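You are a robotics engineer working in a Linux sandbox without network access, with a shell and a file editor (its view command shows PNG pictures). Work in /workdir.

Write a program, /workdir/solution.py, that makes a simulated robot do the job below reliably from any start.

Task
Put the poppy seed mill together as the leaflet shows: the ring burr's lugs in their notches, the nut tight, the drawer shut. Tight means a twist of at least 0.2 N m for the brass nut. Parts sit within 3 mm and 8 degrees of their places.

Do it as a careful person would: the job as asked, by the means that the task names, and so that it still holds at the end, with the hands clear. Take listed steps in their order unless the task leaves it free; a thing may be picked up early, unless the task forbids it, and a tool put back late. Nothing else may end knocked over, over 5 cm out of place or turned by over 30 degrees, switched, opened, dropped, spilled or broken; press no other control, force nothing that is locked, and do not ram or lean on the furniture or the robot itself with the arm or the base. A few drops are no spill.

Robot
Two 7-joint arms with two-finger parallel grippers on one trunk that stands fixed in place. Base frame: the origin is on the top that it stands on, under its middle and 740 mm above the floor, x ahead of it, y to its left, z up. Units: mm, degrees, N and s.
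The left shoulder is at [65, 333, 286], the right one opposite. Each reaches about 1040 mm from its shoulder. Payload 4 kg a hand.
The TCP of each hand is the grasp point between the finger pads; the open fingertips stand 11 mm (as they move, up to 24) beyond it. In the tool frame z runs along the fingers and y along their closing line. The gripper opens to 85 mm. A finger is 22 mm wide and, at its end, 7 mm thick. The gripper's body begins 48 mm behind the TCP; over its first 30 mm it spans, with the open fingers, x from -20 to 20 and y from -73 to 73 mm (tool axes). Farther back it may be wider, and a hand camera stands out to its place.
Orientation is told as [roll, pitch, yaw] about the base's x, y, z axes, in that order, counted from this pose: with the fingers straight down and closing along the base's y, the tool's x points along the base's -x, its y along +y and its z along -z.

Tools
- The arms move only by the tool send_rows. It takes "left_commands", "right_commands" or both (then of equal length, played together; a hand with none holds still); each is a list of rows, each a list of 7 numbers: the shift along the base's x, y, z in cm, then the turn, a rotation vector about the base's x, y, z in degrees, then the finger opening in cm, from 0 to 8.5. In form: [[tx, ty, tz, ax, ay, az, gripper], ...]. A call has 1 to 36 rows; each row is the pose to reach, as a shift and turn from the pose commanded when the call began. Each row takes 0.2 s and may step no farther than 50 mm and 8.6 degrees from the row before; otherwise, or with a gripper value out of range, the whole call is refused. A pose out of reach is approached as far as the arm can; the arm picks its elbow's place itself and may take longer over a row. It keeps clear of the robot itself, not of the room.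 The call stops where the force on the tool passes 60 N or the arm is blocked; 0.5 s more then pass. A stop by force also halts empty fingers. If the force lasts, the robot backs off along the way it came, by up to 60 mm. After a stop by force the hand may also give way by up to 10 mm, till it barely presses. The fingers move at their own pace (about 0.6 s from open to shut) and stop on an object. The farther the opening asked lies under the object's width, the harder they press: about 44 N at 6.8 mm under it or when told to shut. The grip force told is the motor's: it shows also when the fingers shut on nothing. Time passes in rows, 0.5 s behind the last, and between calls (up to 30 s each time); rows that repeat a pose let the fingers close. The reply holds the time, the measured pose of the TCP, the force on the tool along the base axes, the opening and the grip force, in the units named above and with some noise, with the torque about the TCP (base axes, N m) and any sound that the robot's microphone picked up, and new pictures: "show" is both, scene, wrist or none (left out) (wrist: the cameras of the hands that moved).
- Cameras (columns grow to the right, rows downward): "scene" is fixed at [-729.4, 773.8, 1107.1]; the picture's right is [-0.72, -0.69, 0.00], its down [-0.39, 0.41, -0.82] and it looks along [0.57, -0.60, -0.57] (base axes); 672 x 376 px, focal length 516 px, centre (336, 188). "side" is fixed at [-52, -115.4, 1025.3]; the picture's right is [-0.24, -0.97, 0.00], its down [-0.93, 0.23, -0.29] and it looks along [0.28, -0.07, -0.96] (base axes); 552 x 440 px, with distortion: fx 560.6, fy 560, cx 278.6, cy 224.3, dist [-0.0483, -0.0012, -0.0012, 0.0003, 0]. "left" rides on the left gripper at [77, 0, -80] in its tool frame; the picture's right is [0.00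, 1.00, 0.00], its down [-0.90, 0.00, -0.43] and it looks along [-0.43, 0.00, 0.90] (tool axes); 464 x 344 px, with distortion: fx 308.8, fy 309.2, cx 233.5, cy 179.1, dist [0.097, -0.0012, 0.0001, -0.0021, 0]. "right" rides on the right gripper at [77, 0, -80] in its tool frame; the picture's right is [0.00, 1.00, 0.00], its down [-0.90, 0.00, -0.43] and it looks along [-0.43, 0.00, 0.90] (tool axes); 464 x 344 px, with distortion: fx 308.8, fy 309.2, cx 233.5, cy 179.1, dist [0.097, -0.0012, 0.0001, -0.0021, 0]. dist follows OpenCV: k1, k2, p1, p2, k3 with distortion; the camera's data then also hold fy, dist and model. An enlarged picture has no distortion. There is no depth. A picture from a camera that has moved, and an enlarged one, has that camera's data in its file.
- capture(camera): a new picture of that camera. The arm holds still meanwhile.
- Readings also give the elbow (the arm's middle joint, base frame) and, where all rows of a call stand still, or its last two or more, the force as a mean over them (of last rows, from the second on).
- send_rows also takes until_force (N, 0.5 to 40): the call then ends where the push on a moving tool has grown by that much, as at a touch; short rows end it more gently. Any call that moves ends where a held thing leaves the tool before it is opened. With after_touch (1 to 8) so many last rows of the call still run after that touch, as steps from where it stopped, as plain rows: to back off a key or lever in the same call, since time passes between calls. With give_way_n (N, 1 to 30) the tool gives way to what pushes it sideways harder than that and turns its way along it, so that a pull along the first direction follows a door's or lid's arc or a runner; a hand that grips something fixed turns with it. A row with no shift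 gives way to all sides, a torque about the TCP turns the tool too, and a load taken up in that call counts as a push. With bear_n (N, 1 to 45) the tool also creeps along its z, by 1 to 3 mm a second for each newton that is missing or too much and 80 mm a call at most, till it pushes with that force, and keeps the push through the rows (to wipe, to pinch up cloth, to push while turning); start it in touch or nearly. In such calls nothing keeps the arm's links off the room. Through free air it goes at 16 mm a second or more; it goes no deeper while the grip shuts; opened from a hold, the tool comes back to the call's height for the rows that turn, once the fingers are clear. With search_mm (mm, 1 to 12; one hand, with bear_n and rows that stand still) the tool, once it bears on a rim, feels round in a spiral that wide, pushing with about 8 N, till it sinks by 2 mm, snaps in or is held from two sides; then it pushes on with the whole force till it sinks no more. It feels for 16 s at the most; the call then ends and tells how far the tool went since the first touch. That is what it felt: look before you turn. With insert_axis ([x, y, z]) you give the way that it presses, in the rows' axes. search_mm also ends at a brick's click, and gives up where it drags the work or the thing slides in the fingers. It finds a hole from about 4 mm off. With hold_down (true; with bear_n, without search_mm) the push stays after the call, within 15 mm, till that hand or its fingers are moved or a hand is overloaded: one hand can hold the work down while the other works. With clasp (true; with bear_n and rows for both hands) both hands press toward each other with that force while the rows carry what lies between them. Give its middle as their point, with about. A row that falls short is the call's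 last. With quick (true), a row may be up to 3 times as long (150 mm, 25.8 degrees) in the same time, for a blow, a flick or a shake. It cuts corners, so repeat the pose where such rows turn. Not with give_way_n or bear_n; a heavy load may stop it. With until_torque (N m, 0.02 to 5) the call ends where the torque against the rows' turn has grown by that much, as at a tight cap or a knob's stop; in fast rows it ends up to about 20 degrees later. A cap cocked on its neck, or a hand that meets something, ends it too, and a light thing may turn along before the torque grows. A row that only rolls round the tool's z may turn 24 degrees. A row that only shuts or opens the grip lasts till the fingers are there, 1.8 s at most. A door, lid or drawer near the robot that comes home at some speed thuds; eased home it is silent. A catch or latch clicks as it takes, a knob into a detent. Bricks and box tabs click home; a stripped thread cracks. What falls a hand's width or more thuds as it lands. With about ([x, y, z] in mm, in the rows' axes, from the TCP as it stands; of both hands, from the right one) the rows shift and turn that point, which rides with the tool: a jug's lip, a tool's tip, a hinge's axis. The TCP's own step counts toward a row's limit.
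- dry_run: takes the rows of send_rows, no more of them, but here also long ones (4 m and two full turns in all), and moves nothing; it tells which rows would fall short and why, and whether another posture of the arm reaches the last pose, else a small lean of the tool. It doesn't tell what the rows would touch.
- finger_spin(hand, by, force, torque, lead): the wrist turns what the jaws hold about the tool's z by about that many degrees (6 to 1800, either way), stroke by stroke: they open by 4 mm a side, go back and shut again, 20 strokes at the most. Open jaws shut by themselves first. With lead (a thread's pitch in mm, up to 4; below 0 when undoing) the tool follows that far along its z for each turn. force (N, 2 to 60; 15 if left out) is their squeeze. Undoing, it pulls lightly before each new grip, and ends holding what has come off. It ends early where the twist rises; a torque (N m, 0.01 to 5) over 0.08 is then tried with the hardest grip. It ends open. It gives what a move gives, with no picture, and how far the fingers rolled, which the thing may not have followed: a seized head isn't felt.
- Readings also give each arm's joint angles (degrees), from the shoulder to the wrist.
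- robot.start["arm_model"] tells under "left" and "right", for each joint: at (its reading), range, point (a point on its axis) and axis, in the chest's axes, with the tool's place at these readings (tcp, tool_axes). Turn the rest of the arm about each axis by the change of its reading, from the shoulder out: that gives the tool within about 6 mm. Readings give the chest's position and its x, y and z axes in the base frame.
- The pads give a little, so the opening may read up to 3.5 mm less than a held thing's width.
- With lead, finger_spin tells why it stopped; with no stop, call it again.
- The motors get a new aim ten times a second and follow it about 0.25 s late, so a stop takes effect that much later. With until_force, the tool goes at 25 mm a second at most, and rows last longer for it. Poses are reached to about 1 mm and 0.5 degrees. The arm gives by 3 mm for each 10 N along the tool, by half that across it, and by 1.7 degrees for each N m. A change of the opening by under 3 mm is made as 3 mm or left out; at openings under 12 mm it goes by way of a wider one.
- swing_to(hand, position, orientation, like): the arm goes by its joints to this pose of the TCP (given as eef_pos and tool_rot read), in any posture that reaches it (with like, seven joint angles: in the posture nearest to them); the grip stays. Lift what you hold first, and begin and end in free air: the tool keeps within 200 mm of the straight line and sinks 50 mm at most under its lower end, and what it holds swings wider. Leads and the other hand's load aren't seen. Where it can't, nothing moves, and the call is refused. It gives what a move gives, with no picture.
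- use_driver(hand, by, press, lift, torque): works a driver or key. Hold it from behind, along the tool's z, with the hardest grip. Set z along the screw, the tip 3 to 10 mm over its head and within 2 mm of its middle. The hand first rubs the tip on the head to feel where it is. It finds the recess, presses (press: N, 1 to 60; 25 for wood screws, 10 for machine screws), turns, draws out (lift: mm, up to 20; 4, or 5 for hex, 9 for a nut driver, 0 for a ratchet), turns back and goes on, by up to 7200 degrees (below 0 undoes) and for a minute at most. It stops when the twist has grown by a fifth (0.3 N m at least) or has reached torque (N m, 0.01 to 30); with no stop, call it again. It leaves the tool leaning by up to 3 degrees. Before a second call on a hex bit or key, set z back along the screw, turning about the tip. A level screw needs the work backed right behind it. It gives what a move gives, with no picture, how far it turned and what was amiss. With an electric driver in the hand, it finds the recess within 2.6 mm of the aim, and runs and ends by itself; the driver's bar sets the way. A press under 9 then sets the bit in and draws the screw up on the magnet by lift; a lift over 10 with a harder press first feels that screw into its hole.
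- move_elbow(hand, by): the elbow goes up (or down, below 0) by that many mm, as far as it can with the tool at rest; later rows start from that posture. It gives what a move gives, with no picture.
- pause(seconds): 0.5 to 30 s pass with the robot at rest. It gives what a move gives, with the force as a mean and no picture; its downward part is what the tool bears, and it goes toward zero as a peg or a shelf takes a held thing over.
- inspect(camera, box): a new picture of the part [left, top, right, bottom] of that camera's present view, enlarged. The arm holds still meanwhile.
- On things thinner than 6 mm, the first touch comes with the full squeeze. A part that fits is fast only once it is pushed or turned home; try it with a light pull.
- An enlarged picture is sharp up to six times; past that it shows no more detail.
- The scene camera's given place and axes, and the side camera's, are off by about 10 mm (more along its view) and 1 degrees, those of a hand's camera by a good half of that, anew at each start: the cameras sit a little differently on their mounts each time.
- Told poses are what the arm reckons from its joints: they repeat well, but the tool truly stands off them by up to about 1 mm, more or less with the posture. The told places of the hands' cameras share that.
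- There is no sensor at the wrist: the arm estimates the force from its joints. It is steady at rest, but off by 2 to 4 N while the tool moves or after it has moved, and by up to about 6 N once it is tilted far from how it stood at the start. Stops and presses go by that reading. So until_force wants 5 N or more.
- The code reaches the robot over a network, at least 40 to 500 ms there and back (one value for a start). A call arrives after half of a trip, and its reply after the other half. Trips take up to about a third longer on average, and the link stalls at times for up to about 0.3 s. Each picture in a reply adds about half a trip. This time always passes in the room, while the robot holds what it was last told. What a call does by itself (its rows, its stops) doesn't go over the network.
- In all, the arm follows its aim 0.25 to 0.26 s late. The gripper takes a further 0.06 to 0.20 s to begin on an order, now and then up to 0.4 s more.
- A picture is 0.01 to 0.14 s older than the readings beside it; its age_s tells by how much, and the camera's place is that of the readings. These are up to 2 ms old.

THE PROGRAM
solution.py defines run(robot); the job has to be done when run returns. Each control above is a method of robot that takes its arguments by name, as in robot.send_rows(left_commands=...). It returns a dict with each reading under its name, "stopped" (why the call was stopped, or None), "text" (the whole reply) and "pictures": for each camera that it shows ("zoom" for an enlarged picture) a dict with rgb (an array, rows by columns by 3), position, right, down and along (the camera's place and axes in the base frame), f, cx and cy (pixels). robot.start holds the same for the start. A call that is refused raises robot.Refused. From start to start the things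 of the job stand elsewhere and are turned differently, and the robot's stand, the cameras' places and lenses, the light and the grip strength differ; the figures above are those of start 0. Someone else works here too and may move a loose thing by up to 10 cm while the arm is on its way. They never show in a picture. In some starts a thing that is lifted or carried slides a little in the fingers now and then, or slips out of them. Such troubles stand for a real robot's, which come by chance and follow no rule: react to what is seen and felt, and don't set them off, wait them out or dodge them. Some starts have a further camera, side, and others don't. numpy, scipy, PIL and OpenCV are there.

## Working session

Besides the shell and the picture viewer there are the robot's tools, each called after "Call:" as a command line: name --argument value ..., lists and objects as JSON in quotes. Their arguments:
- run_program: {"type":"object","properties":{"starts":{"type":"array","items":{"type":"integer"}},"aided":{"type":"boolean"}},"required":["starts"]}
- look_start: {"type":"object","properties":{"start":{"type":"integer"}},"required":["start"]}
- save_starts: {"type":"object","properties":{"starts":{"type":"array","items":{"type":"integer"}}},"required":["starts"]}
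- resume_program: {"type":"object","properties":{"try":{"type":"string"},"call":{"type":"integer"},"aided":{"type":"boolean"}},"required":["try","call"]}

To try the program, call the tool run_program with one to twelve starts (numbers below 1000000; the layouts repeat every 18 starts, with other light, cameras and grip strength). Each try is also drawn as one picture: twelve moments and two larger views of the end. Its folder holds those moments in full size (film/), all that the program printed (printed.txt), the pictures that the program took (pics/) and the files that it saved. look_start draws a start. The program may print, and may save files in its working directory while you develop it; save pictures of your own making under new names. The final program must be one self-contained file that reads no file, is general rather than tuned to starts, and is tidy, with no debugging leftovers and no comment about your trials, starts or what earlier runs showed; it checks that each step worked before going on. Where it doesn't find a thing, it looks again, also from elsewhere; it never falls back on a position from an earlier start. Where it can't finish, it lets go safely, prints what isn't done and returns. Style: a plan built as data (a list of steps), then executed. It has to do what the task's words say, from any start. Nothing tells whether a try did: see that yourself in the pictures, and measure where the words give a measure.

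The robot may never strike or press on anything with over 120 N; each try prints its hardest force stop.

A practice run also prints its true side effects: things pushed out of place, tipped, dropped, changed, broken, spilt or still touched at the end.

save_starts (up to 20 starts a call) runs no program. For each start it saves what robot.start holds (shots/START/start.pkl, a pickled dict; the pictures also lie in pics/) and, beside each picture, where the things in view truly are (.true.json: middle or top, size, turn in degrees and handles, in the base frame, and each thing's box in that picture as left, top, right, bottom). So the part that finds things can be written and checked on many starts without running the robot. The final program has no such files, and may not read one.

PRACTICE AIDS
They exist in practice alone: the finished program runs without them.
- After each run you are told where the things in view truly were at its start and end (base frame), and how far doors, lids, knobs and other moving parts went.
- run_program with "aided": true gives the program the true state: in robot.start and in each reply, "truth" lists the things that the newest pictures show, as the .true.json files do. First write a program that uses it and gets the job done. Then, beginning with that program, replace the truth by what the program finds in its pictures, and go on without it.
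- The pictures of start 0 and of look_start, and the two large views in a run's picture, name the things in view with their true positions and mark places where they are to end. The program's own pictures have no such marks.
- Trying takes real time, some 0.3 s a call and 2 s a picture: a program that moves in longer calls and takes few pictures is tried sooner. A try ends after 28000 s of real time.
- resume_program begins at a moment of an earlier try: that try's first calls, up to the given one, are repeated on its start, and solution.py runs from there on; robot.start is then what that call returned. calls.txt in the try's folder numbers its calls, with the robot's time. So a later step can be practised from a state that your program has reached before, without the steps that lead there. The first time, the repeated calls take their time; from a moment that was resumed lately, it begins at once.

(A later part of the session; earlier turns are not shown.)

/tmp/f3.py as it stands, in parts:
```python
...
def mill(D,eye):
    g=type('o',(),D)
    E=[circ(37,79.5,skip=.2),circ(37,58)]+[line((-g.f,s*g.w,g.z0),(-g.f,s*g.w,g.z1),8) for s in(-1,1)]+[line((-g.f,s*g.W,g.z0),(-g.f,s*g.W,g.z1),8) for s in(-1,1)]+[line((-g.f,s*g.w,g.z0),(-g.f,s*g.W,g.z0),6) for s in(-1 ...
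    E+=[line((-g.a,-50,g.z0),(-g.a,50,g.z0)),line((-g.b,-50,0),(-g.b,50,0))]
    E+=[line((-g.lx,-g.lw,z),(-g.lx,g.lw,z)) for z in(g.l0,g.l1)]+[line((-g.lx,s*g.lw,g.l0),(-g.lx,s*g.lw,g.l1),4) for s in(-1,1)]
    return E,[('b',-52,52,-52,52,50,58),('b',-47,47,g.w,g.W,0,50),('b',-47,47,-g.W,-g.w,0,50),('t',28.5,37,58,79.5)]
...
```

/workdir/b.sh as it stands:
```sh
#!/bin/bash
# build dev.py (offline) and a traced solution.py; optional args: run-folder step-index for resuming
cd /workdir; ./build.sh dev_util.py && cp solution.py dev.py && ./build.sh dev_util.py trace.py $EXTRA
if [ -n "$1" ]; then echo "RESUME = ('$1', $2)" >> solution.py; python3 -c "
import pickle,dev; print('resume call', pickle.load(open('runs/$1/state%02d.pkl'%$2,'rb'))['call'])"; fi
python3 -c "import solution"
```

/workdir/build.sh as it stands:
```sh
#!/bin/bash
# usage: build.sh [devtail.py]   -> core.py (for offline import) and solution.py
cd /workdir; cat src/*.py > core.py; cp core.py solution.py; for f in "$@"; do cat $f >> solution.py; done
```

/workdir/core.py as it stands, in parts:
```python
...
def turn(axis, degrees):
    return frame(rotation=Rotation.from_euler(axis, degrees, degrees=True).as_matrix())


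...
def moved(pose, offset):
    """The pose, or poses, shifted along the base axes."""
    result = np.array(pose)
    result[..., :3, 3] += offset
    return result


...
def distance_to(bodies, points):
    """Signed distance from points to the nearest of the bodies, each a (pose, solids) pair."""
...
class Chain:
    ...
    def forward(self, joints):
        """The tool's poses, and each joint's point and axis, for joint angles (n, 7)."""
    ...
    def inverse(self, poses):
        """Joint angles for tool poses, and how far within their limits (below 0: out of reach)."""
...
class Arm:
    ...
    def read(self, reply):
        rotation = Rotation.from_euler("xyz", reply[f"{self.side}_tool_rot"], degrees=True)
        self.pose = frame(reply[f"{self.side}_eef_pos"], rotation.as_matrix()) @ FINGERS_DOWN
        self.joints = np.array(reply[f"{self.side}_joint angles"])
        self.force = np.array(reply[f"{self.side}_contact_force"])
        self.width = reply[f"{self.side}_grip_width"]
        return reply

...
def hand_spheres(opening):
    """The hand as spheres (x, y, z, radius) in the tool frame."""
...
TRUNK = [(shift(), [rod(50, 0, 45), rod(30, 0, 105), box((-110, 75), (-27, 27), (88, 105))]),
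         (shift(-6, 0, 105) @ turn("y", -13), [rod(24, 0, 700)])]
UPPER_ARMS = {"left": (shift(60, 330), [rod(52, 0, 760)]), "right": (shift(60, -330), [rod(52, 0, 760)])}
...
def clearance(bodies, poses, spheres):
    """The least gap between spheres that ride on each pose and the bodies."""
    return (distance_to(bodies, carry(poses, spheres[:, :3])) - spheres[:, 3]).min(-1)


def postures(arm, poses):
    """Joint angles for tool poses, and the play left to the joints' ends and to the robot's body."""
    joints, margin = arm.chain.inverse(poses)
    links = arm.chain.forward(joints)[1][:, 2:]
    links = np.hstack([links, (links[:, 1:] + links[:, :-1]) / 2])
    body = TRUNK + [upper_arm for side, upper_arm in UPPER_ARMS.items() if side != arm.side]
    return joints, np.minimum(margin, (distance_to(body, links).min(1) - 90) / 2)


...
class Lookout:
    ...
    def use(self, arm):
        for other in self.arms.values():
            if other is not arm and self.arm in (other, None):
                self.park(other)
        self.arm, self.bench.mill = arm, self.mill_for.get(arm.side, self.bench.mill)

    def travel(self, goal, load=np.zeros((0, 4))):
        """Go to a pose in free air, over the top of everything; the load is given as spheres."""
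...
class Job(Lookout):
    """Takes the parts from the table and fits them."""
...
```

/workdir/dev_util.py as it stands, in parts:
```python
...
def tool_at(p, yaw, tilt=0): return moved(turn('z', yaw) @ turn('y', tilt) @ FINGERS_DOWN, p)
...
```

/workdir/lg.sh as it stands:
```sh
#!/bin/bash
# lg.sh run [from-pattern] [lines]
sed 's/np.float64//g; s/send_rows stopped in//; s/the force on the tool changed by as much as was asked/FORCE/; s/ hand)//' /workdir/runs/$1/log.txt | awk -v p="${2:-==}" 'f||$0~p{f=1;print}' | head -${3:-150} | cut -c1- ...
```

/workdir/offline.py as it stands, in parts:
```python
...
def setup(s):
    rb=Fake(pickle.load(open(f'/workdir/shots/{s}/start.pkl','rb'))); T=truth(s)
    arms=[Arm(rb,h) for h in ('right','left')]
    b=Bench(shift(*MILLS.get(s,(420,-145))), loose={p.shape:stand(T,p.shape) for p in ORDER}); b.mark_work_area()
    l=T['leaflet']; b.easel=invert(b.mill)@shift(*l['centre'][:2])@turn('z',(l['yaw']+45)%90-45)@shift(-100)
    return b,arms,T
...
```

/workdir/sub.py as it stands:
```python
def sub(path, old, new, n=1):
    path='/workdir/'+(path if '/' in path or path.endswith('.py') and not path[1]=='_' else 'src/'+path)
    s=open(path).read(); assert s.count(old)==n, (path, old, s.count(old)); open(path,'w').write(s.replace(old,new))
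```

```bash
cd /workdir && cat > m11.py <<'EOF'
def run(robot):
    job = Job(robot); L, R = job.arms['left'], job.arms['right']
    job.use(L)
    def probe(arm, a, b, ori, tag):
        job.use(arm); A = moved(ori, np.array(a, float)); job.travel(A)
        n = 36; rows = [[*((np.array(b) - a) * (k + 1) / n / 10).tolist(), 0, 0, 0, 8.5] for k in range(n)]
        rep = robot.dry_run(**{arm.side + '_commands': rows}); t = rep['text']
        print(tag, t[:420].replace('\n', ' | '))
        P = np.array([moved(A, (np.array(b) - a) * (k + 1) / n) for k in range(n)])
        q, m = arm.chain.inverse(P); links = arm.chain.forward(q)[1][:, 2:6]; links = np.hstack([links, (links[:, 1:] + links[:, :-1]) / 2])
        body = TRUNK + [u for s, u in UPPER_ARMS.items() if s != arm.side]
        print('  link', distance_to(body, links).min(1).round()[::3].tolist()); print('  hand', clearance(TRUNK + list(UPPER_ARMS.values()), P, hand_spheres(85)).round()[::3].tolist())
    probe(L, (280, -200, 240), (100, -290, 240), tool_at((0, 0, 0), 180), 'to right column')
    probe(L, (280, -200, 240), (100, -290, 40), tool_at((0, 0, 0), 180), 'to right base')
    probe(L, (250, -40, 240), (-20, -40, 240), tool_at((0, 0, 0), 180), 'to pole')
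    probe(R, (250, 0, 240), (90, 0, 30), tool_at((0, 0, 0), 180), 'to platform')
    probe(L, (330, -100, 400), (260, -300, 400), tool_at((0, 0, 0), 0) @ turn('y', 0) @ turn('z', 180) @ turn('y', -25), 'high')
EOF
./build.sh dev_util.py m11.py
```

```text
(no output)
```

Call:
run_program --starts '[7]'

```text
start 7: the program crashed; ended at 48 s after 14 calls; force stops 0; side effects: none; picture: runs/026_start7/film.png
truly, at the start (base frame, mm): thrust washer middle [223.0, -205.0, 4.0], turned -66.0 degrees; cone burr middle [311.0, -215.0, 13.0], turned -96.0 degrees; ring burr middle [401.0, -306.0, 17.0], turned -49.0 degrees; brass funnel middle [392.0, 66.0, 20.0], turned -69.0 degrees; crank middle [227.0, -286.0, 21.0], turned -109.0 degrees; seed drawer middle [207.0, -33.0, 19.0], turned 138.0 degrees; brass nut middle [142.0, -211.0, 7.0], turned -143.0 degrees; leaflet middle [625.0, -125.0, 133.0], turned -91.0 degrees; sugar snowman middle [410.0, 175.0, 24.0], turned -90.0 degrees; gingerbread tree middle [502.0, 265.0, 50.0], turned -90.0 degrees
truly, at the end (base frame, mm): thrust washer middle [223.0, -205.0, 4.0], turned -66.0 degrees; cone burr middle [311.0, -215.0, 13.0], turned -96.0 degrees; ring burr middle [401.0, -306.0, 17.0], turned -49.0 degrees; brass funnel middle [392.0, 66.0, 20.0], turned -69.0 degrees; crank middle [227.0, -286.0, 21.0], turned -109.0 degrees; seed drawer middle [207.0, -33.0, 19.0], turned 138.0 degrees; brass nut middle [142.0, -211.0, 7.0], turned -143.0 degrees; iced cake board middle [370.0, 465.0, 11.0], turned -90.0 degrees
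to right column left hand would fall short: row 27, 28, 29, 30, 31, 32, 33, 34, 35, 36 (row 27: the arm would meet the other arm; short by 4.0 mm and 0.0 degrees; no clear posture reaches the last pose from here)
  link [198.0, 181.0, 165.0, 148.0, 131.0, 115.0, 98.0, 81.0, 65.0, 48.0, 32.0, 15.0]
  hand [140.0, 124.0, 107.0, 91.0, 75.0, 59.0, 43.0, 27.0, 12.0, -3.0, -16.0, -32.0]
to right base left hand would fall short: row 28, 29, 30, 31, 32, 33, 34, 35, 36 (row 28: the arm would meet the other arm; short by 9.0 mm and 0.0 degrees; no clear posture reaches the last pose from here)
  link [198.0, 181.0, 165.0, 148.0, 131.0, 115.0, 98.0, 81.0, 65.0, 48.0, 32.0, 15.0]
  hand [140.0, 124.0, 107.0, 91.0, 75.0, 59.0, 43.0, 27.0, 12.0, -3.0, -16.0, -32.0]
to pole left hand would fall short: row 35, 36 (row 35: the arm would meet the robot's body; short by 10.0 mm and 0.0 degrees; no clear posture reaches the last pose from here)
  link [288.0, 274.0, 257.0, 241.0, 224.0, 206.0, 186.0, 167.0, 148.0, 126.0, 105.0, 85.0]
  hand [200.0, 183.0, 167.0, 145.0, 124.0, 103.0, 82.0, 61.0, 41.0, 22.0, 7.0, -5.0]
to platform every row is in reach
  link [297.0, 285.0, 274.0, 262.0, 249.0, 234.0, 218.0, 201.0, 185.0, 168.0, 151.0, 134.0]
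  hand [200.0, 179.0, 158.0, 138.0, 118.0, 100.0, 82.0, 68.0, 55.0, 42.0, 23.0, 4.0]
Traceback (most recent call last):
  File "solution.py", line 1607, in run
    probe(L, (330, -100, 400), (260, -300, 400), tool_at((0, 0, 0), 0) @ turn('y', 0) @ turn('z', 180) @ turn('y', -25), 'high')
    ~~~~~^^^^^^^^^^^^^^^^^^^^^^^^^^^^^^^^^^^^^^^^^^^^^^^^^^^^^^^^^^^^^^^^^^^^^^^^^^^^^^^^^^^^^^^^^^^^^^^^^^^^^^^^^^^^^^^^^^^^^^^
  File "solution.py", line 1595, in probe
    job.use(arm); A = moved(ori, np.array(a, float)); job.travel(A)
                                                      ~~~~~~~~~~^^^
  File "solution.py", line 1097, in travel
    raise Setback(f"the {arm.side} arm cannot reach that far")
<run_path>.Setback: the left arm cannot reach that far
```

```bash
cd /workdir && python3 - <<'EOF'
from sub import sub
sub('e_world.py','[1][:, 2:]','[1][:, 2:6]')
sub('e_world.py','.min(1) - 90) / 2)','.min(1) - 64) / 1.2)')
s=open('offline.py').read()
s=s.replace("l=T['leaflet'];","l=T.get('leaflet',dict(centre=[b.mill[0,3]+205,b.mill[1,3]],yaw=0));")
open('offline.py','w').write(s)
EOF
./b.sh; wc -l core.py; export OMP_NUM_THREADS=1; (python3 offline.py b 0 1 2 3 4 5 6 7 8 > /tmp/o1.txt 2>&1 & python3 offline.py b 9 10 11 12 13 14 15 16 17 > /tmp/o2.txt 2>&1; wait); cat /tmp/o1.txt /tmp/o2.txt
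```

```text
1538 core.py
0 wash l1.7/12 | cone l0.8/0 | ring l1.1/12 | funn r0.0/29 | cran l3.0/12 | nut l0.5/0 | draw NONE stage r8.8/25 10s
1 wash l2.7/12 | cone r0.9/12 | ring l1.4/12 | funn r0.0/29 | cran l0.6/0 | nut r7.4/25 | draw l0.8/21 4s
2 wash l0.6/0 | cone l0.5/0 | ring l1.4/12 | funn r0.0/29 | cran r1.0/0 | nut r0.1/0 | draw l1.6/21 3s
3 wash l3.3/25 | cone r0.7/0 | ring r0.7/12 | funn r0.0/29 | cran l0.8/0 | nut l1.1/0 | draw NONE stage r1.8/0 8s
4 wash l0.5/0 | cone l0.5/0 | ring l1.2/12 | funn r0.0/29 | cran l0.8/0 | nut l1.1/12 | draw NONE stage r1.9/0 8s
5 wash l0.5/0 | cone l1.1/12 | ring l1.4/12 | funn r0.0/29 | cran r0.7/0 | nut NONE stage NONE | draw r4.8/31 7s
6 wash r2.9/12 | cone r1.0/12 | ring r1.0/12 | funn r0.0/29 | cran l5.6/25 | nut l9.8/25 stage l10.6/25 | draw NONE stage r12.1/35 16s
7 wash l0.5/0 | cone l0.5/0 | ring r1.1/12 | funn r0.0/29 | cran l0.5/0 | nut l0.6/0 | draw l1.9/21 3s
8 wash r0.6/0 | cone l0.5/0 | ring l1.7/12 | funn r0.1/29 | cran r0.1/0 | nut l1.2/12 | draw l2.1/21 2s
9 wash l1.1/12 | cone l1.1/12 | ring r0.7/12 | funn r0.1/29 | cran l1.0/0 | nut l1.0/0 | draw l9.2/28 stage l1.6/0 7s
10 wash l1.1/12 | cone l1.2/12 | ring r1.2/12 | funn r0.0/29 | cran r8.6/25 | nut l1.2/12 | draw l0.9/21 5s
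11 wash r2.5/12 | cone r1.5/12 | ring r0.8/0 | funn r0.0/29 | cran r0.9/12 | nut r4.5/12 | draw r11.3/41 stage l6.9/0 8s
12 wash l0.5/0 | cone l0.5/0 | ring r1.0/12 | funn r0.0/29 | cran l0.9/0 | nut r0.0/0 | draw l2.2/24 3s
13 wash r1.2/0 | cone r1.2/0 | ring r0.9/12 | funn r0.0/29 | cran l2.3/0 | nut r0.0/0 | draw l2.3/34 3s
14 wash r0.0/0 | cone r0.8/12 | ring l1.2/12 | funn r0.0/29 | cran l1.4/0 | nut l0.5/0 | draw l4.8/38 4s
15 wash r0.0/0 | cone l1.2/12 | ring r0.8/12 | funn r0.0/29 | cran l1.0/0 | nut l1.1/12 | draw r4.9/31 3s
16 wash r1.7/0 | cone l0.5/0 | ring l1.3/12 | funn r0.0/29 | cran l7.1/25 | nut l1.3/12 | draw l3.9/24 4s
17 wash l0.5/0 | cone l0.5/0 | ring l1.3/12 | funn r0.0/29 | cran l7.9/25 | nut l1.4/12 | draw NONE stage l8.3/31 10s
```

Call:
run_program --starts '[109,113,114,117]'

```text
start 109: the program ran to its end; ended at 1559 s after 734 calls; force stops 0; side effects: none; picture: runs/027_start109/film.png
truly, at the start (base frame, mm): thrust washer middle [323.0, -367.0, 4.0], turned -26.0 degrees; cone burr middle [352.0, -312.0, 13.0], turned 93.0 degrees; ring burr middle [271.0, -165.0, 17.0], turned 0.0 degrees; brass funnel middle [448.0, 78.0, 20.0], turned 79.0 degrees; crank middle [151.0, -161.0, 21.0], turned -136.0 degrees; seed drawer middle [245.0, 3.0, 19.0], turned -23.0 degrees; brass nut middle [411.0, -249.0, 7.0], turned 21.0 degrees; leaflet middle [634.0, -179.0, 133.0], turned -90.0 degrees; sugar snowman middle [410.0, 175.0, 24.0], turned -90.0 degrees; gingerbread tree middle [460.0, 265.0, 50.0], turned -90.0 degrees; gingerbread tree middle [502.0, 265.0, 50.0], turned -90.0 degrees; gingerbread man middle [418.0, 265.0, 44.0], turned -90.0 degrees; green gumdrop middle [275.0, 176.0, 9.0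], turned -90.0 degrees; gingerbread fence middle [376.0, 265.0, 29.0], turned -90.0 degrees
truly, at the end (base frame, mm): thrust washer middle [419.0, -145.0, 62.0], turned -7.0 degrees; cone burr middle [420.0, -145.0, 79.0], turned 111.0 degrees; ring burr middle [420.0, -145.0, 75.0], turned 90.0 degrees; brass funnel middle [420.0, -145.0, 102.0], turned 50.0 degrees; crank middle [420.0, -183.0, 148.0], turned -91.0 degrees; seed drawer middle [400.0, -145.0, 27.0], turned -90.0 degrees; brass nut middle [420.0, -145.0, 147.0], turned 63.0 degrees; iced cake board middle [370.0, 465.0, 11.0], turned -90.0 degrees
#158 t399 set the funnel on the ring burr: the brass funnel stood elsewhere
#164 t412 set the funnel on the ring burr: the brass funnel stood elsewhere
#430 t951 slide the drawer in and shut it: the seed drawer does not go in
#508 t1063 slide the drawer in and shut it: the seed drawer has slid in the fingers
#548 t1144 slide the drawer in and shut it: the seed drawer is not on its seat
#639 t1336 slide the drawer in and shut it: there is no room to grasp the seed drawer
#731 t1548 slide the drawer in and shut it: the seed drawer is not in sight
#733 t1556 Not done: slide the drawer in and shut it.

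start 113: the program ran to its end; ended at 1044 s after 498 calls; force stops 0; side effects: none; picture: runs/027_start113/film.png
truly, at the start (base frame, mm): thrust washer middle [361.0, -215.0, 4.0], turned 128.0 degrees; cone burr middle [282.0, -344.0, 13.0], turned 54.0 degrees; ring burr middle [175.0, -310.0, 17.0], turned -162.0 degrees; brass funnel middle [316.0, 83.0, 20.0], turned -90.0 degrees; crank middle [447.0, -303.0, 21.0], turned -138.0 degrees; seed drawer middle [161.0, -63.0, 19.0], turned -161.0 degrees; brass nut middle [495.0, -177.0, 7.0], turned 133.0 degrees; leaflet middle [630.0, -69.0, 133.0], turned -91.0 degrees; sugar snowman middle [410.0, 175.0, 24.0], turned -90.0 degrees; green gumdrop middle [275.0, 176.0, 9.0], turned -90.0 degrees
truly, at the end (base frame, mm): thrust washer middle [420.0, -145.0, 62.0], turned 134.0 degrees; cone burr middle [420.0, -145.0, 79.0], turned 66.0 degrees; ring burr middle [419.0, -145.0, 75.0], turned -89.0 degrees; brass funnel middle [420.0, -146.0, 102.0], turned -85.0 degrees; crank middle [419.0, -183.0, 148.0], turned -91.0 degrees; seed drawer middle [399.0, -145.0, 27.0], turned -90.0 degrees; brass nut middle [420.0, -145.0, 147.0], turned 89.0 degrees; gingerbread roof middle [265.0, 672.0, 10.0], turned -90.0 degrees; iced cake board middle [370.0, 465.0, 11.0], turned -90.0 degrees
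#178 t393 set the funnel on the ring burr: the brass funnel stood elsewhere
#184 t405 set the funnel on the ring burr: the brass funnel stood elsewhere
#402 t853 slide the drawer in and shut it: the seed drawer is not on its seat
#495 t1034 slide the drawer in and shut it: the seed drawer is not in sight
#497 t1041 Not done: slide the drawer in and shut it.

start 114: the program ran to its end; ended at 1124 s after 544 calls; force stops 0; side effects: none; picture: runs/027_start114/film.png
truly, at the start (base frame, mm): thrust washer middle [235.0, -524.0, 4.0], turned 7.0 degrees; cone burr middle [356.0, -434.0, 13.0], turned 16.0 degrees; ring burr middle [316.0, -535.0, 17.0], turned -11.0 degrees; brass funnel middle [333.0, -172.0, 20.0], turned 63.0 degrees; crank middle [245.0, -311.0, 21.0], turned -62.0 degrees; seed drawer middle [178.0, -443.0, 19.0], turned -90.0 degrees; brass nut middle [351.0, -325.0, 7.0], turned -136.0 degrees; gingerbread tree middle [502.0, 65.0, 50.0], turned -90.0 degrees; gingerbread tree middle [460.0, 65.0, 50.0], turned -90.0 degrees; gingerbread man middle [418.0, 65.0, 44.0], turned -90.0 degrees; sugar snowman middle [410.0, -25.0, 24.0], turned -90.0 degrees; biscuit rack middle [418.0, 65.0, 10.0], turned -90.0 degrees; leaflet middle [602.0, -304.0, 133.0], turned -93.0 degrees; leaflet middle [634.0, 265.0, 133.0], turned -90.0 degrees; green gumdrop middle [275.0, -24.0, 9.0], turned -90.0 degrees; green gumdrop middle [225.0, -24.0, 9.0], turned -90.0 degrees
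truly, at the end (base frame, mm): thrust washer middle [420.0, -344.0, 62.0], turned 43.0 degrees; cone burr middle [420.0, -345.0, 79.0], turned 63.0 degrees; ring burr middle [421.0, -344.0, 75.0], turned 90.0 degrees; brass funnel middle [420.0, -345.0, 102.0], turned 32.0 degrees; crank middle [420.0, -383.0, 148.0], turned -91.0 degrees; seed drawer middle [344.0, -347.0, 25.0], turned -87.0 degrees; brass nut middle [420.0, -345.0, 147.0], turned 166.0 degrees
#99 t258 put the cone burr on the shaft: the cone burr slipped out of the fingers
#180 t418 set the funnel on the ring burr: the crank stood elsewhere
#225 t508 put the crank on the shaft's hexagon: the crank is gone from its place
#453 t974 slide the drawer in and shut it: the seed drawer slipped out of the fingers
#470 t1003 slide the drawer in and shut it: the fingers shut on something else than the seed drawer
#482 t1021 slide the drawer in and shut it: the fingers shut on something else than the seed drawer
#492 t1038 slide the drawer in and shut it: the fingers shut on something else than the seed drawer
#504 t1056 slide the drawer in and shut it: the fingers shut on something else than the seed drawer
#516 t1074 slide the drawer in and shut it: the fingers shut on something else than the seed drawer
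#528 t1092 slide the drawer in and shut it: the fingers shut on something else than the seed drawer
#540 t1111 slide the drawer in and shut it: the fingers shut on something else than the seed drawer
#542 t1114 Not done: slide the drawer in and shut it.

start 117: the program ran to its end; ended at 2125 s after 1047 calls; force stops 0; side effects: none; picture: runs/027_start117/film.png
truly, at the start (base frame, mm): thrust washer middle [229.0, -336.0, 4.0], turned 50.0 degrees; cone burr middle [166.0, -295.0, 13.0], turned -102.0 degrees; ring burr middle [420.0, -304.0, 17.0], turned -83.0 degrees; brass funnel middle [454.0, 19.0, 20.0], turned 6.0 degrees; crank middle [319.0, -260.0, 21.0], turned 40.0 degrees; seed drawer middle [292.0, -89.0, 19.0], turned 113.0 degrees; brass nut middle [144.0, -117.0, 7.0], turned 31.0 degrees; leaflet middle [637.0, -163.0, 133.0], turned -89.0 degrees; sugar snowman middle [410.0, 175.0, 24.0], turned -90.0 degrees
truly, at the end (base frame, mm): thrust washer middle [420.0, -144.0, 62.0], turned 79.0 degrees; cone burr middle [420.0, -145.0, 79.0], turned -69.0 degrees; ring burr middle [420.0, -144.0, 75.0], turned -90.0 degrees; brass funnel middle [420.0, -145.0, 102.0], turned -6.0 degrees; crank middle [419.0, -183.0, 148.0], turned -91.0 degrees; seed drawer middle [400.0, -144.0, 27.0], turned -90.0 degrees; brass nut middle [420.0, -145.0, 147.0], turned 51.0 degrees; iced cake board middle [370.0, 465.0, 11.0], turned -90.0 degrees
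#161 t359 set the funnel on the ring burr: the fingers shut on something else than the brass funnel
#167 t370 set the funnel on the ring burr: the brass funnel stood elsewhere
#292 t564 put the nut on the thread: the left arm was stopped: stopped in row 7 (left hand): the held thing left the tool; the commanded pose is now the measured one
#314 t602 put the nut on the thread: the left arm was stopped: stopped in row 5 (left hand): the held thing left the tool; the commanded pose is now the measured one
#488 t954 slide the drawer in and shut it: the left arm was stopped: stopped in row 5 (left hand): the held thing left the tool; the commanded pose is now the measured one
#543 t1070 slide the drawer in and shut it: the seed drawer has slid in the fingers
#585 t1166 slide the drawer in and shut it: the seed drawer is not on its seat
#676 t1343 slide the drawer in and shut it: there is no room to grasp the seed drawer
#768 t1536 slide the drawer in and shut it: there is no room to grasp the seed drawer
#860 t1726 slide the drawer in and shut it: there is no room to grasp the seed drawer
#952 t1915 slide the drawer in and shut it: there is no room to grasp the seed drawer
#1044 t2110 slide the drawer in and shut it: there is no room to grasp the seed drawer
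#1046 t2122 Not done: slide the drawer in and shut it.
```

```bash
cd /workdir; ls -la --time-style=full-iso runs/027_*/log.txt runs/027_*/v000*
```

```text
-rw-r--r-- 1 agent agent  21546 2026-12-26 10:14:46.807496577 +0000 runs/027_start109/log.txt
-rw-r--r-- 1 agent agent 737306 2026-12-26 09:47:07.726320446 +0000 runs/027_start109/v000_l.pkl
-rw-r--r-- 1 agent agent  12884 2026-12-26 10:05:55.063528218 +0000 runs/027_start113/log.txt
-rw-r--r-- 1 agent agent 820206 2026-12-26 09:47:05.858320530 +0000 runs/027_start113/v000_l.pkl
-rw-r--r-- 1 agent agent  15324 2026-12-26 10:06:12.015180172 +0000 runs/027_start114/log.txt
-rw-r--r-- 1 agent agent 654267 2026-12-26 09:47:05.879468364 +0000 runs/027_start114/v000_l.pkl
-rw-r--r-- 1 agent agent  24005 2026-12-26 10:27:16.929601158 +0000 runs/027_start117/log.txt
-rw-r--r-- 1 agent agent 595370 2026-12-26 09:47:07.132853171 +0000 runs/027_start117/v000_l.pkl
```

```bash
cd /workdir; for s in 109 113 114 117; do echo "##### $s"; ./lg.sh 027_start$s "screw the nut" 200 | awk '/slide the drawer/{exit}1' | grep -v "torque grew" | cut -c1-130| tail -7; grep -h "taken" runs/027_start$s/log.txt | tail -1; done; ./lg.sh 027_start109 "== .*slide the drawer" 200 | grep -v "None" | cut -c1-140 | head -75
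```

```text
##### 109
  roll #318 t762 206 False T [0.14, -0.05, 0.21] F [-0.1, -5.7, 2.2] w 26.0 [419.9, -145.6, 167.3] J [-55.3, -148.6]
  roll #325 t781 207 False T [0.16, 0.05, 0.12] F [0.7, -1.1, 1.4] w 26.0 [419.6, -145.0, 166.9] J [-58.2, -150.5]
  roll #332 t800 206 False T [0.19, -0.4, 0.09] F [-2.7, -2.6, 1.0] w 26.0 [419.7, -145.3, 166.6] J [-53.5, -147.7]
  roll #339 t813 12 True T [0.39, -0.34, 0.03] F [-2.6, -2.7, 0.6] w 26.0 [419.4, -145.0, 167.4] J [-102.0, 45.9]
  roll #346 t822 10 True T [0.1, -0.26, -0.06] F [-2.9, -2.7, 0.8] w 26.0 [420.0, -145.3, 167.4] J [-100.5, 48.1]
  mill 060_r [0.4, -0.0, -0.0, 0.0, 0.0, -0.0]
  along 060_r brass nut [0.5, 0.1, 141.0, 0.1, -0.8, -0.0] 0.79
  taken #528 t1102 w 18.1 41.5 in hand [0.3, 0.4, 0.0, 0.1, -0.1, -0.5]
##### 113
  roll #338 t710 207 False T [-0.02, -0.48, -0.03] F [0.0, 4.0, -1.7] w 26.8 [420.0, -144.2, 166.6] J [-55.3, -149.4]
  roll #345 t727 208 False T [-0.14, -0.37, 0.06] F [-1.1, 4.4, -0.5] w 26.4 [420.0, -145.0, 167.5] J [-57.9, -151.1]
  roll #352 t744 206 False T [-0.28, -0.11, 0.14] F [0.7, 2.3, -0.9] w 26.4 [419.9, -144.9, 167.1] J [-54.8, -148.2]
  roll #359 t756 38 True T [-0.24, -0.19, -0.17] F [-0.5, 1.0, -0.7] w 26.4 [420.3, -145.5, 167.5] J [-98.4, 20.3]
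  roll #366 t765 15 True T [-0.27, -0.17, -0.07] F [-1.2, 2.2, -0.5] w 26.0 [420.3, -145.2, 167.7] J [-101.4, 42.7]
  mill 060_r [-0.0, 0.1, -0.2, 0.0, 0.0, 0.0]
  along 060_r brass nut [-0.1, 0.2, 140.4, -0.1, -0.1, 0.0] 0.75
  taken #383 t807 w 17.6 32.9 in hand [1.2, -0.6, -0.2, 0.3, 0.0, -0.4]
##### 114
  roll #376 t801 201 False T [-0.01, 0.11, 0.05] F [0.3, -0.4, 0.5] w 26.9 [420.5, -344.5, 166.2] J [-59.3, -150.7]
  roll #381 t817 200 False T [0.12, 0.23, 0.22] F [1.9, 0.3, -1.6] w 26.9 [420.6, -344.4, 167.0] J [-56.5, -148.0]
  roll #386 t834 201 False T [0.0, 0.07, 0.1] F [0.0, -0.4, 1.6] w 26.9 [420.6, -344.3, 166.3] J [-58.7, -150.0]
  roll #393 t851 179 True T [0.13, 0.05, -0.02] F [-0.6, -0.2, 1.4] w 26.2 [420.6, -344.1, 166.5] J [-65.0, -128.0]
  roll #398 t860 2 True T [-0.09, 0.0, -0.05] F [-0.9, 0.0, 0.7] w 26.2 [420.2, -344.5, 167.1] J [-107.9, 47.6]
  mill 067_r [0.4, -0.6, 0.1, 0.0, 0.0, 0.0]
  along 067_r brass nut [0.7, -0.8, 140.2, 0.1, -0.2, 0.0] 0.74
  taken #438 t947 w 17.5 36.1 in hand [-0.9, -0.7, 0.2, 0.0, 0.3, 0.4]
##### 117
  roll #444 t875 58 False T [0.08, -0.12, 0.11] F [3.4, -1.9, 0.2] w 26.3 [419.2, -145.0, 167.1] J [77.9, -28.2]
  roll #451 t884 6 True T [-0.05, -0.25, 0.06] F [0.5, -0.3, -0.2] w 26.3 [420.8, -143.3, 167.3] J [86.1, -79.9]
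  roll #456 t892 58 False T [-0.08, -0.04, 0.04] F [2.4, -2.3, 0.2] w 26.3 [419.5, -145.0, 166.9] J [79.5, -28.2]
  roll #462 t901 12 True T [0.15, -0.25, -0.2] F [0.8, -1.1, 0.3] w 26.9 [420.9, -143.6, 167.5] J [86.9, -74.1]
  roll #469 t909 7 True T [-0.14, 0.02, -0.13] F [0.2, 0.4, 0.4] w 26.3 [420.4, -144.1, 167.2] J [88.3, -77.9]
  mill 082_l [0.1, -0.4, -0.0, 0.0, 0.0, 0.0]
  along 082_l brass nut [0.3, -0.6, 140.2, -0.6, 0.5, 0.0] 0.81
  taken #564 t1117 w 17.9 28.8 in hand [-0.4, -0.4, 0.0, 0.3, -0.2, 0.3]
== #353 t834 slide the drawer in and shut it cpu 76
take #353 t834 seed drawer left cost 0.9 lean 21
  detect 061_l seed drawer ([233.2, -24.6, 0.0, 67.4], (0.74))
  detect 062_l seed drawer ([233.3, -24.9, 0.0, 67.5], (0.74))
  taken #367 t872 w 18.1 42.5 in hand [-0.1, 0.5, 0.2, 0.2, -0.0, 0.1]
  slide 064_l seed drawer [0.5, -0.1, -0.0, 0.0, 1.1, -0.1] 0.91 w 18.1
  feel #372 t888 left [0.3, -0.1, -0.1] part [-152.1, -0.1, 10.8, -0.1, -0.4, -0.2] F [-0.3, -0.1, -2.0]
  feel #376 t893 left [-0.3, -0.5, 0.3] part [-142.6, 0.5, 10.2, 0.2, -0.1, -0.3] F [-0.4, 0.3, -2.3]
  slide 065_l seed drawer [0.3, -0.0, -0.0, 0.0, 0.6, -0.0] 0.92 w 18.1
  mill 066_l [0.0, 0.0, 0.0, 0.0, 0.0, 0.0]
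    #382  row 4 (left: FORCE
  feel #382 t900 left [94.0, 0.7, 0.5] part [-141.0, -0.3, 10.0, 0.1, -0.1, -0.2] F [-0.4, 0.6, -2.5]
  feel #383 t901 left [0.4, -0.5, -0.6] part [-143.4, 0.4, 11.1, 0.1, -0.1, -0.2] F [0.9, 0.6, -2.9]
  slide 067_l seed drawer [0.4, 0.2, -0.0, 0.0, 0.1, -0.3] 0.92 w 18.1
  mill 068_l [0.0, 0.0, 0.0, 0.0, 0.0, 0.0]
    #387  row 4 (left: FORCE
  feel #387 t905 left [93.9, 0.9, 0.7] part [-141.0, -0.7, 9.8, -0.3, 0.1, 0.0] F [-0.1, 0.4, -1.6]
  feel #388 t906 left [-0.1, -0.1, -0.0] part [-143.7, 0.4, 10.8, 0.2, -0.4, 1.8] F [1.6, 0.8, -1.9]
  slide 069_l seed drawer [-0.0, -0.0, -0.0, 0.1, -0.2, -0.3] 0.92 w 18.1
  mill 070_l [0.0, 0.0, 0.0, 0.0, 0.0, 0.0]
    #394  row 4 (left: FORCE
  feel #394 t912 left [93.6, 0.6, -0.4] part [-141.8, -0.2, 10.7, -0.2, 0.4, 1.6] F [-0.2, 1.4, -1.6]
  feel #395 t913 left [0.5, -0.5, -0.3] part [-142.3, 0.5, 10.9, -0.1, -0.2, -1.5] F [0.5, 0.1, -1.4]
  slide 071_l seed drawer [0.0, 0.4, 0.0, 0.0, -0.8, -0.2] 0.92 w 18.1
  mill 072_l [0.0, 0.0, 0.0, 0.0, 0.0, 0.0]
    #401  row 4 (left: FORCE
  feel #401 t920 left [94.9, 0.5, -0.0] part [-140.7, -0.1, 10.7, 0.1, -0.3, -1.6] F [-0.1, -0.6, -1.4]
  feel #402 t921 left [0.5, -0.7, 0.3] part [-143.7, -0.1, 10.1, 0.2, 0.2, 0.2] F [0.8, -0.7, -2.1]
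  slide 073_l seed drawer [0.5, -0.6, 0.0, 0.1, -0.9, -0.5] 0.87 w 17.7
  mill 074_l [0.0, 0.0, 0.0, 0.0, 0.0, 0.0]
    #408  row 5 (left: FORCE
  feel #408 t927 left [93.0, 1.0, -0.4] part [-140.3, -1.9, 10.6, -0.3, 0.5, -0.4] F [0.4, -0.4, -1.6]
  feel #409 t928 left [-0.1, -0.2, -0.0] part [-142.6, 1.3, 10.8, 0.0, -0.5, 0.1] F [0.6, -0.8, -2.0]
  slide 075_l seed drawer [0.2, -0.4, -0.0, 0.1, -1.9, -0.6] 0.88 w 17.7
  mill 076_l [0.0, 0.0, 0.0, 0.0, 0.0, 0.0]
    #415  row 4 (left: FORCE
  feel #415 t935 left [93.4, 0.4, -0.1] part [-140.5, 0.9, 10.5, 0.1, 0.3, -0.5] F [-0.1, -1.0, -1.8]
  feel #416 t936 left [0.3, 0.1, -0.1] part [-145.0, 0.0, 10.9, -0.2, -0.5, -2.2] F [0.6, -0.3, -2.0]
  slide 077_l seed drawer [0.3, -0.1, 0.0, 0.1, -2.5, -0.8] 0.9 w 17.7
  mill 078_l [0.0, 0.0, 0.0, 0.0, 0.0, 0.0]
    #422  row 5 (left: FORCE
  feel #422 t942 left [91.0, 1.1, -0.0] part [-140.0, -0.4, 10.6, 0.2, -0.1, -2.4] F [-0.2, -0.4, -1.1]
  feel #423 t944 left [1.0, -1.3, 0.2] part [-142.1, 1.1, 10.2, -0.1, 0.2, 2.5] F [-0.8, -0.6, -1.8]
  slide 079_l seed drawer [0.5, -0.5, 0.0, 0.0, 1.0, -0.3] 0.58 w 17.7
  mill 080_l [0.0, 0.0, 0.0, 0.0, 0.0, 0.0]
    #429  row 4 (left: FORCE
  feel #429 t950 left [96.2, 0.2, -0.8] part [-141.3, 0.1, 11.2, -0.3, 0.1, 2.3] F [-2.1, -0.4, -1.1]
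!! #430 t951 slide the drawer in and shut it: the seed drawer does not go in
    #434  row 13 (left: FORCE
  feel #434 t962 left [0.8, 0.5, -3.5] part [-211.4, 75.2, -0.4, 0.3, -0.1, 30.1] F [0.1, -0.3, 0.3]
set down #436 t965 48
take #438 t969 seed drawer left cost 0.1 lean 21
  detect 081_l seed drawer ([208.0, -70.1, 0.0, 32.7], (0.75))
  detect 082_l seed drawer ([207.9, -70.0, 0.0, 32.7], (0.75))
  taken #450 t990 w 18.1 41.7 in hand [0.1, 0.5, 0.4, 0.3, 0.0, -0.0]
  slide 084_l seed drawer [0.5, 0.5, -0.0, 0.0, 1.4, -0.1] 0.91 w 18.1
  feel #454 t1005 left [0.4, -0.3, -0.1] part [-152.4, 0.4, 10.6, 0.3, -0.0, -0.1] F [0.1, 0.7, -2.1]
  feel #458 t1009 left [-0.2, 0.1, 0.1] part [-142.7, -0.2, 10.4, -0.0, -0.1, 0.0] F [-0.6, 0.5, -1.0]
  slide 085_l seed drawer [0.2, 0.6, 0.0, 0.0, 0.8, -0.1] 0.91 w 18.1
  mill 086_l [0.0, 0.0, 0.0, 0.0, 0.0, 0.0]
    #464  row 4 (left: FORCE
  feel #464 t1016 left [94.0, 0.4, -0.3] part [-141.1, -0.1, 10.7, -0.2, 0.2, -0.1] F [-0.7, 0.7, -1.4]
  feel #465 t1017 left [-0.6, -0.1, -0.0] part [-142.3, 0.2, 10.6, 0.2, -0.2, -0.0] F [-0.7, 0.8, -1.8]
  slide 087_l seed drawer [-0.1, 0.4, 0.0, 0.0, -0.1, -0.2] 0.92 w 18.1
  mill 088_l [0.0, 0.0, 0.0, 0.0, 0.0, 0.0]
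    #471  row 4 (left: FORCE
  feel #471 t1023 left [94.6, 0.1, -0.3] part [-141.5, 0.2, 10.9, -0.2, -0.2, 0.1] F [-1.8, 1.3, -1.2]
  feel #472 t1024 left [-0.7, -0.6, 0.2] part [-143.4, 0.7, 10.2, 0.1, 0.2, 1.6] F [-0.8, 1.2, -1.4]
  slide 089_l seed drawer [0.0, 0.2, 0.0, 0.0, -0.6, -0.2] 0.91 w 18.1
  mill 090_l [0.0, 0.0, 0.0, 0.0, 0.0, 0.0]
    #478  row 4 (left: FORCE
  feel #478 t1030 left [94.1, 0.1, 0.6] part [-142.0, 0.3, 9.9, -0.1, -0.0, 1.5] F [-1.4, -0.2, -0.4]
  feel #479 t1032 left [0.2, -0.4, -0.1] part [-142.3, 0.4, 10.6, -0.0, 0.1, -1.4] F [-0.1, -0.5, -0.3]
  slide 091_l seed drawer [-0.2, 0.8, 0.0, 0.0, -1.0, -0.2] 0.93 w 18.1
  mill 092_l [0.0, 0.0, 0.0, 0.0, 0.0, 0.0]
```

```bash
cd /workdir; wc -l src/*.py; cat b.sh build.sh lg.sh
```

```text
  151 src/a_geometry.py
  137 src/b_shapes.py
  353 src/c_vision.py
  158 src/d_arm.py
   81 src/e_world.py
  165 src/f_planner.py
  194 src/g_job.py
  240 src/h_work.py
   59 src/i_plan.py
 1538 total
#!/bin/bash
# build dev.py (offline) and a traced solution.py; optional args: run-folder step-index for resuming
cd /workdir; ./build.sh dev_util.py && cp solution.py dev.py && ./build.sh dev_util.py trace.py $EXTRA
if [ -n "$1" ]; then echo "RESUME = ('$1', $2)" >> solution.py; python3 -c "
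import pickle,dev; print('resume call', pickle.load(open('runs/$1/state%02d.pkl'%$2,'rb'))['call'])"; fi
python3 -c "import solution"
#!/bin/bash
# usage: build.sh [devtail.py]   -> core.py (for offline import) and solution.py
cd /workdir; cat src/*.py > core.py; cp core.py solution.py; for f in "$@"; do cat $f >> solution.py; done
#!/bin/bash
# lg.sh run [from-pattern] [lines]
sed 's/np.float64//g; s/send_rows stopped in//; s/the force on the tool changed by as much as was asked/FORCE/; s/ hand)//' /workdir/runs/$1/log.txt | awk -v p="${2:-==}" 'f||$0~p{f=1;print}' | head -${3:-150} | cut -c1-170
```

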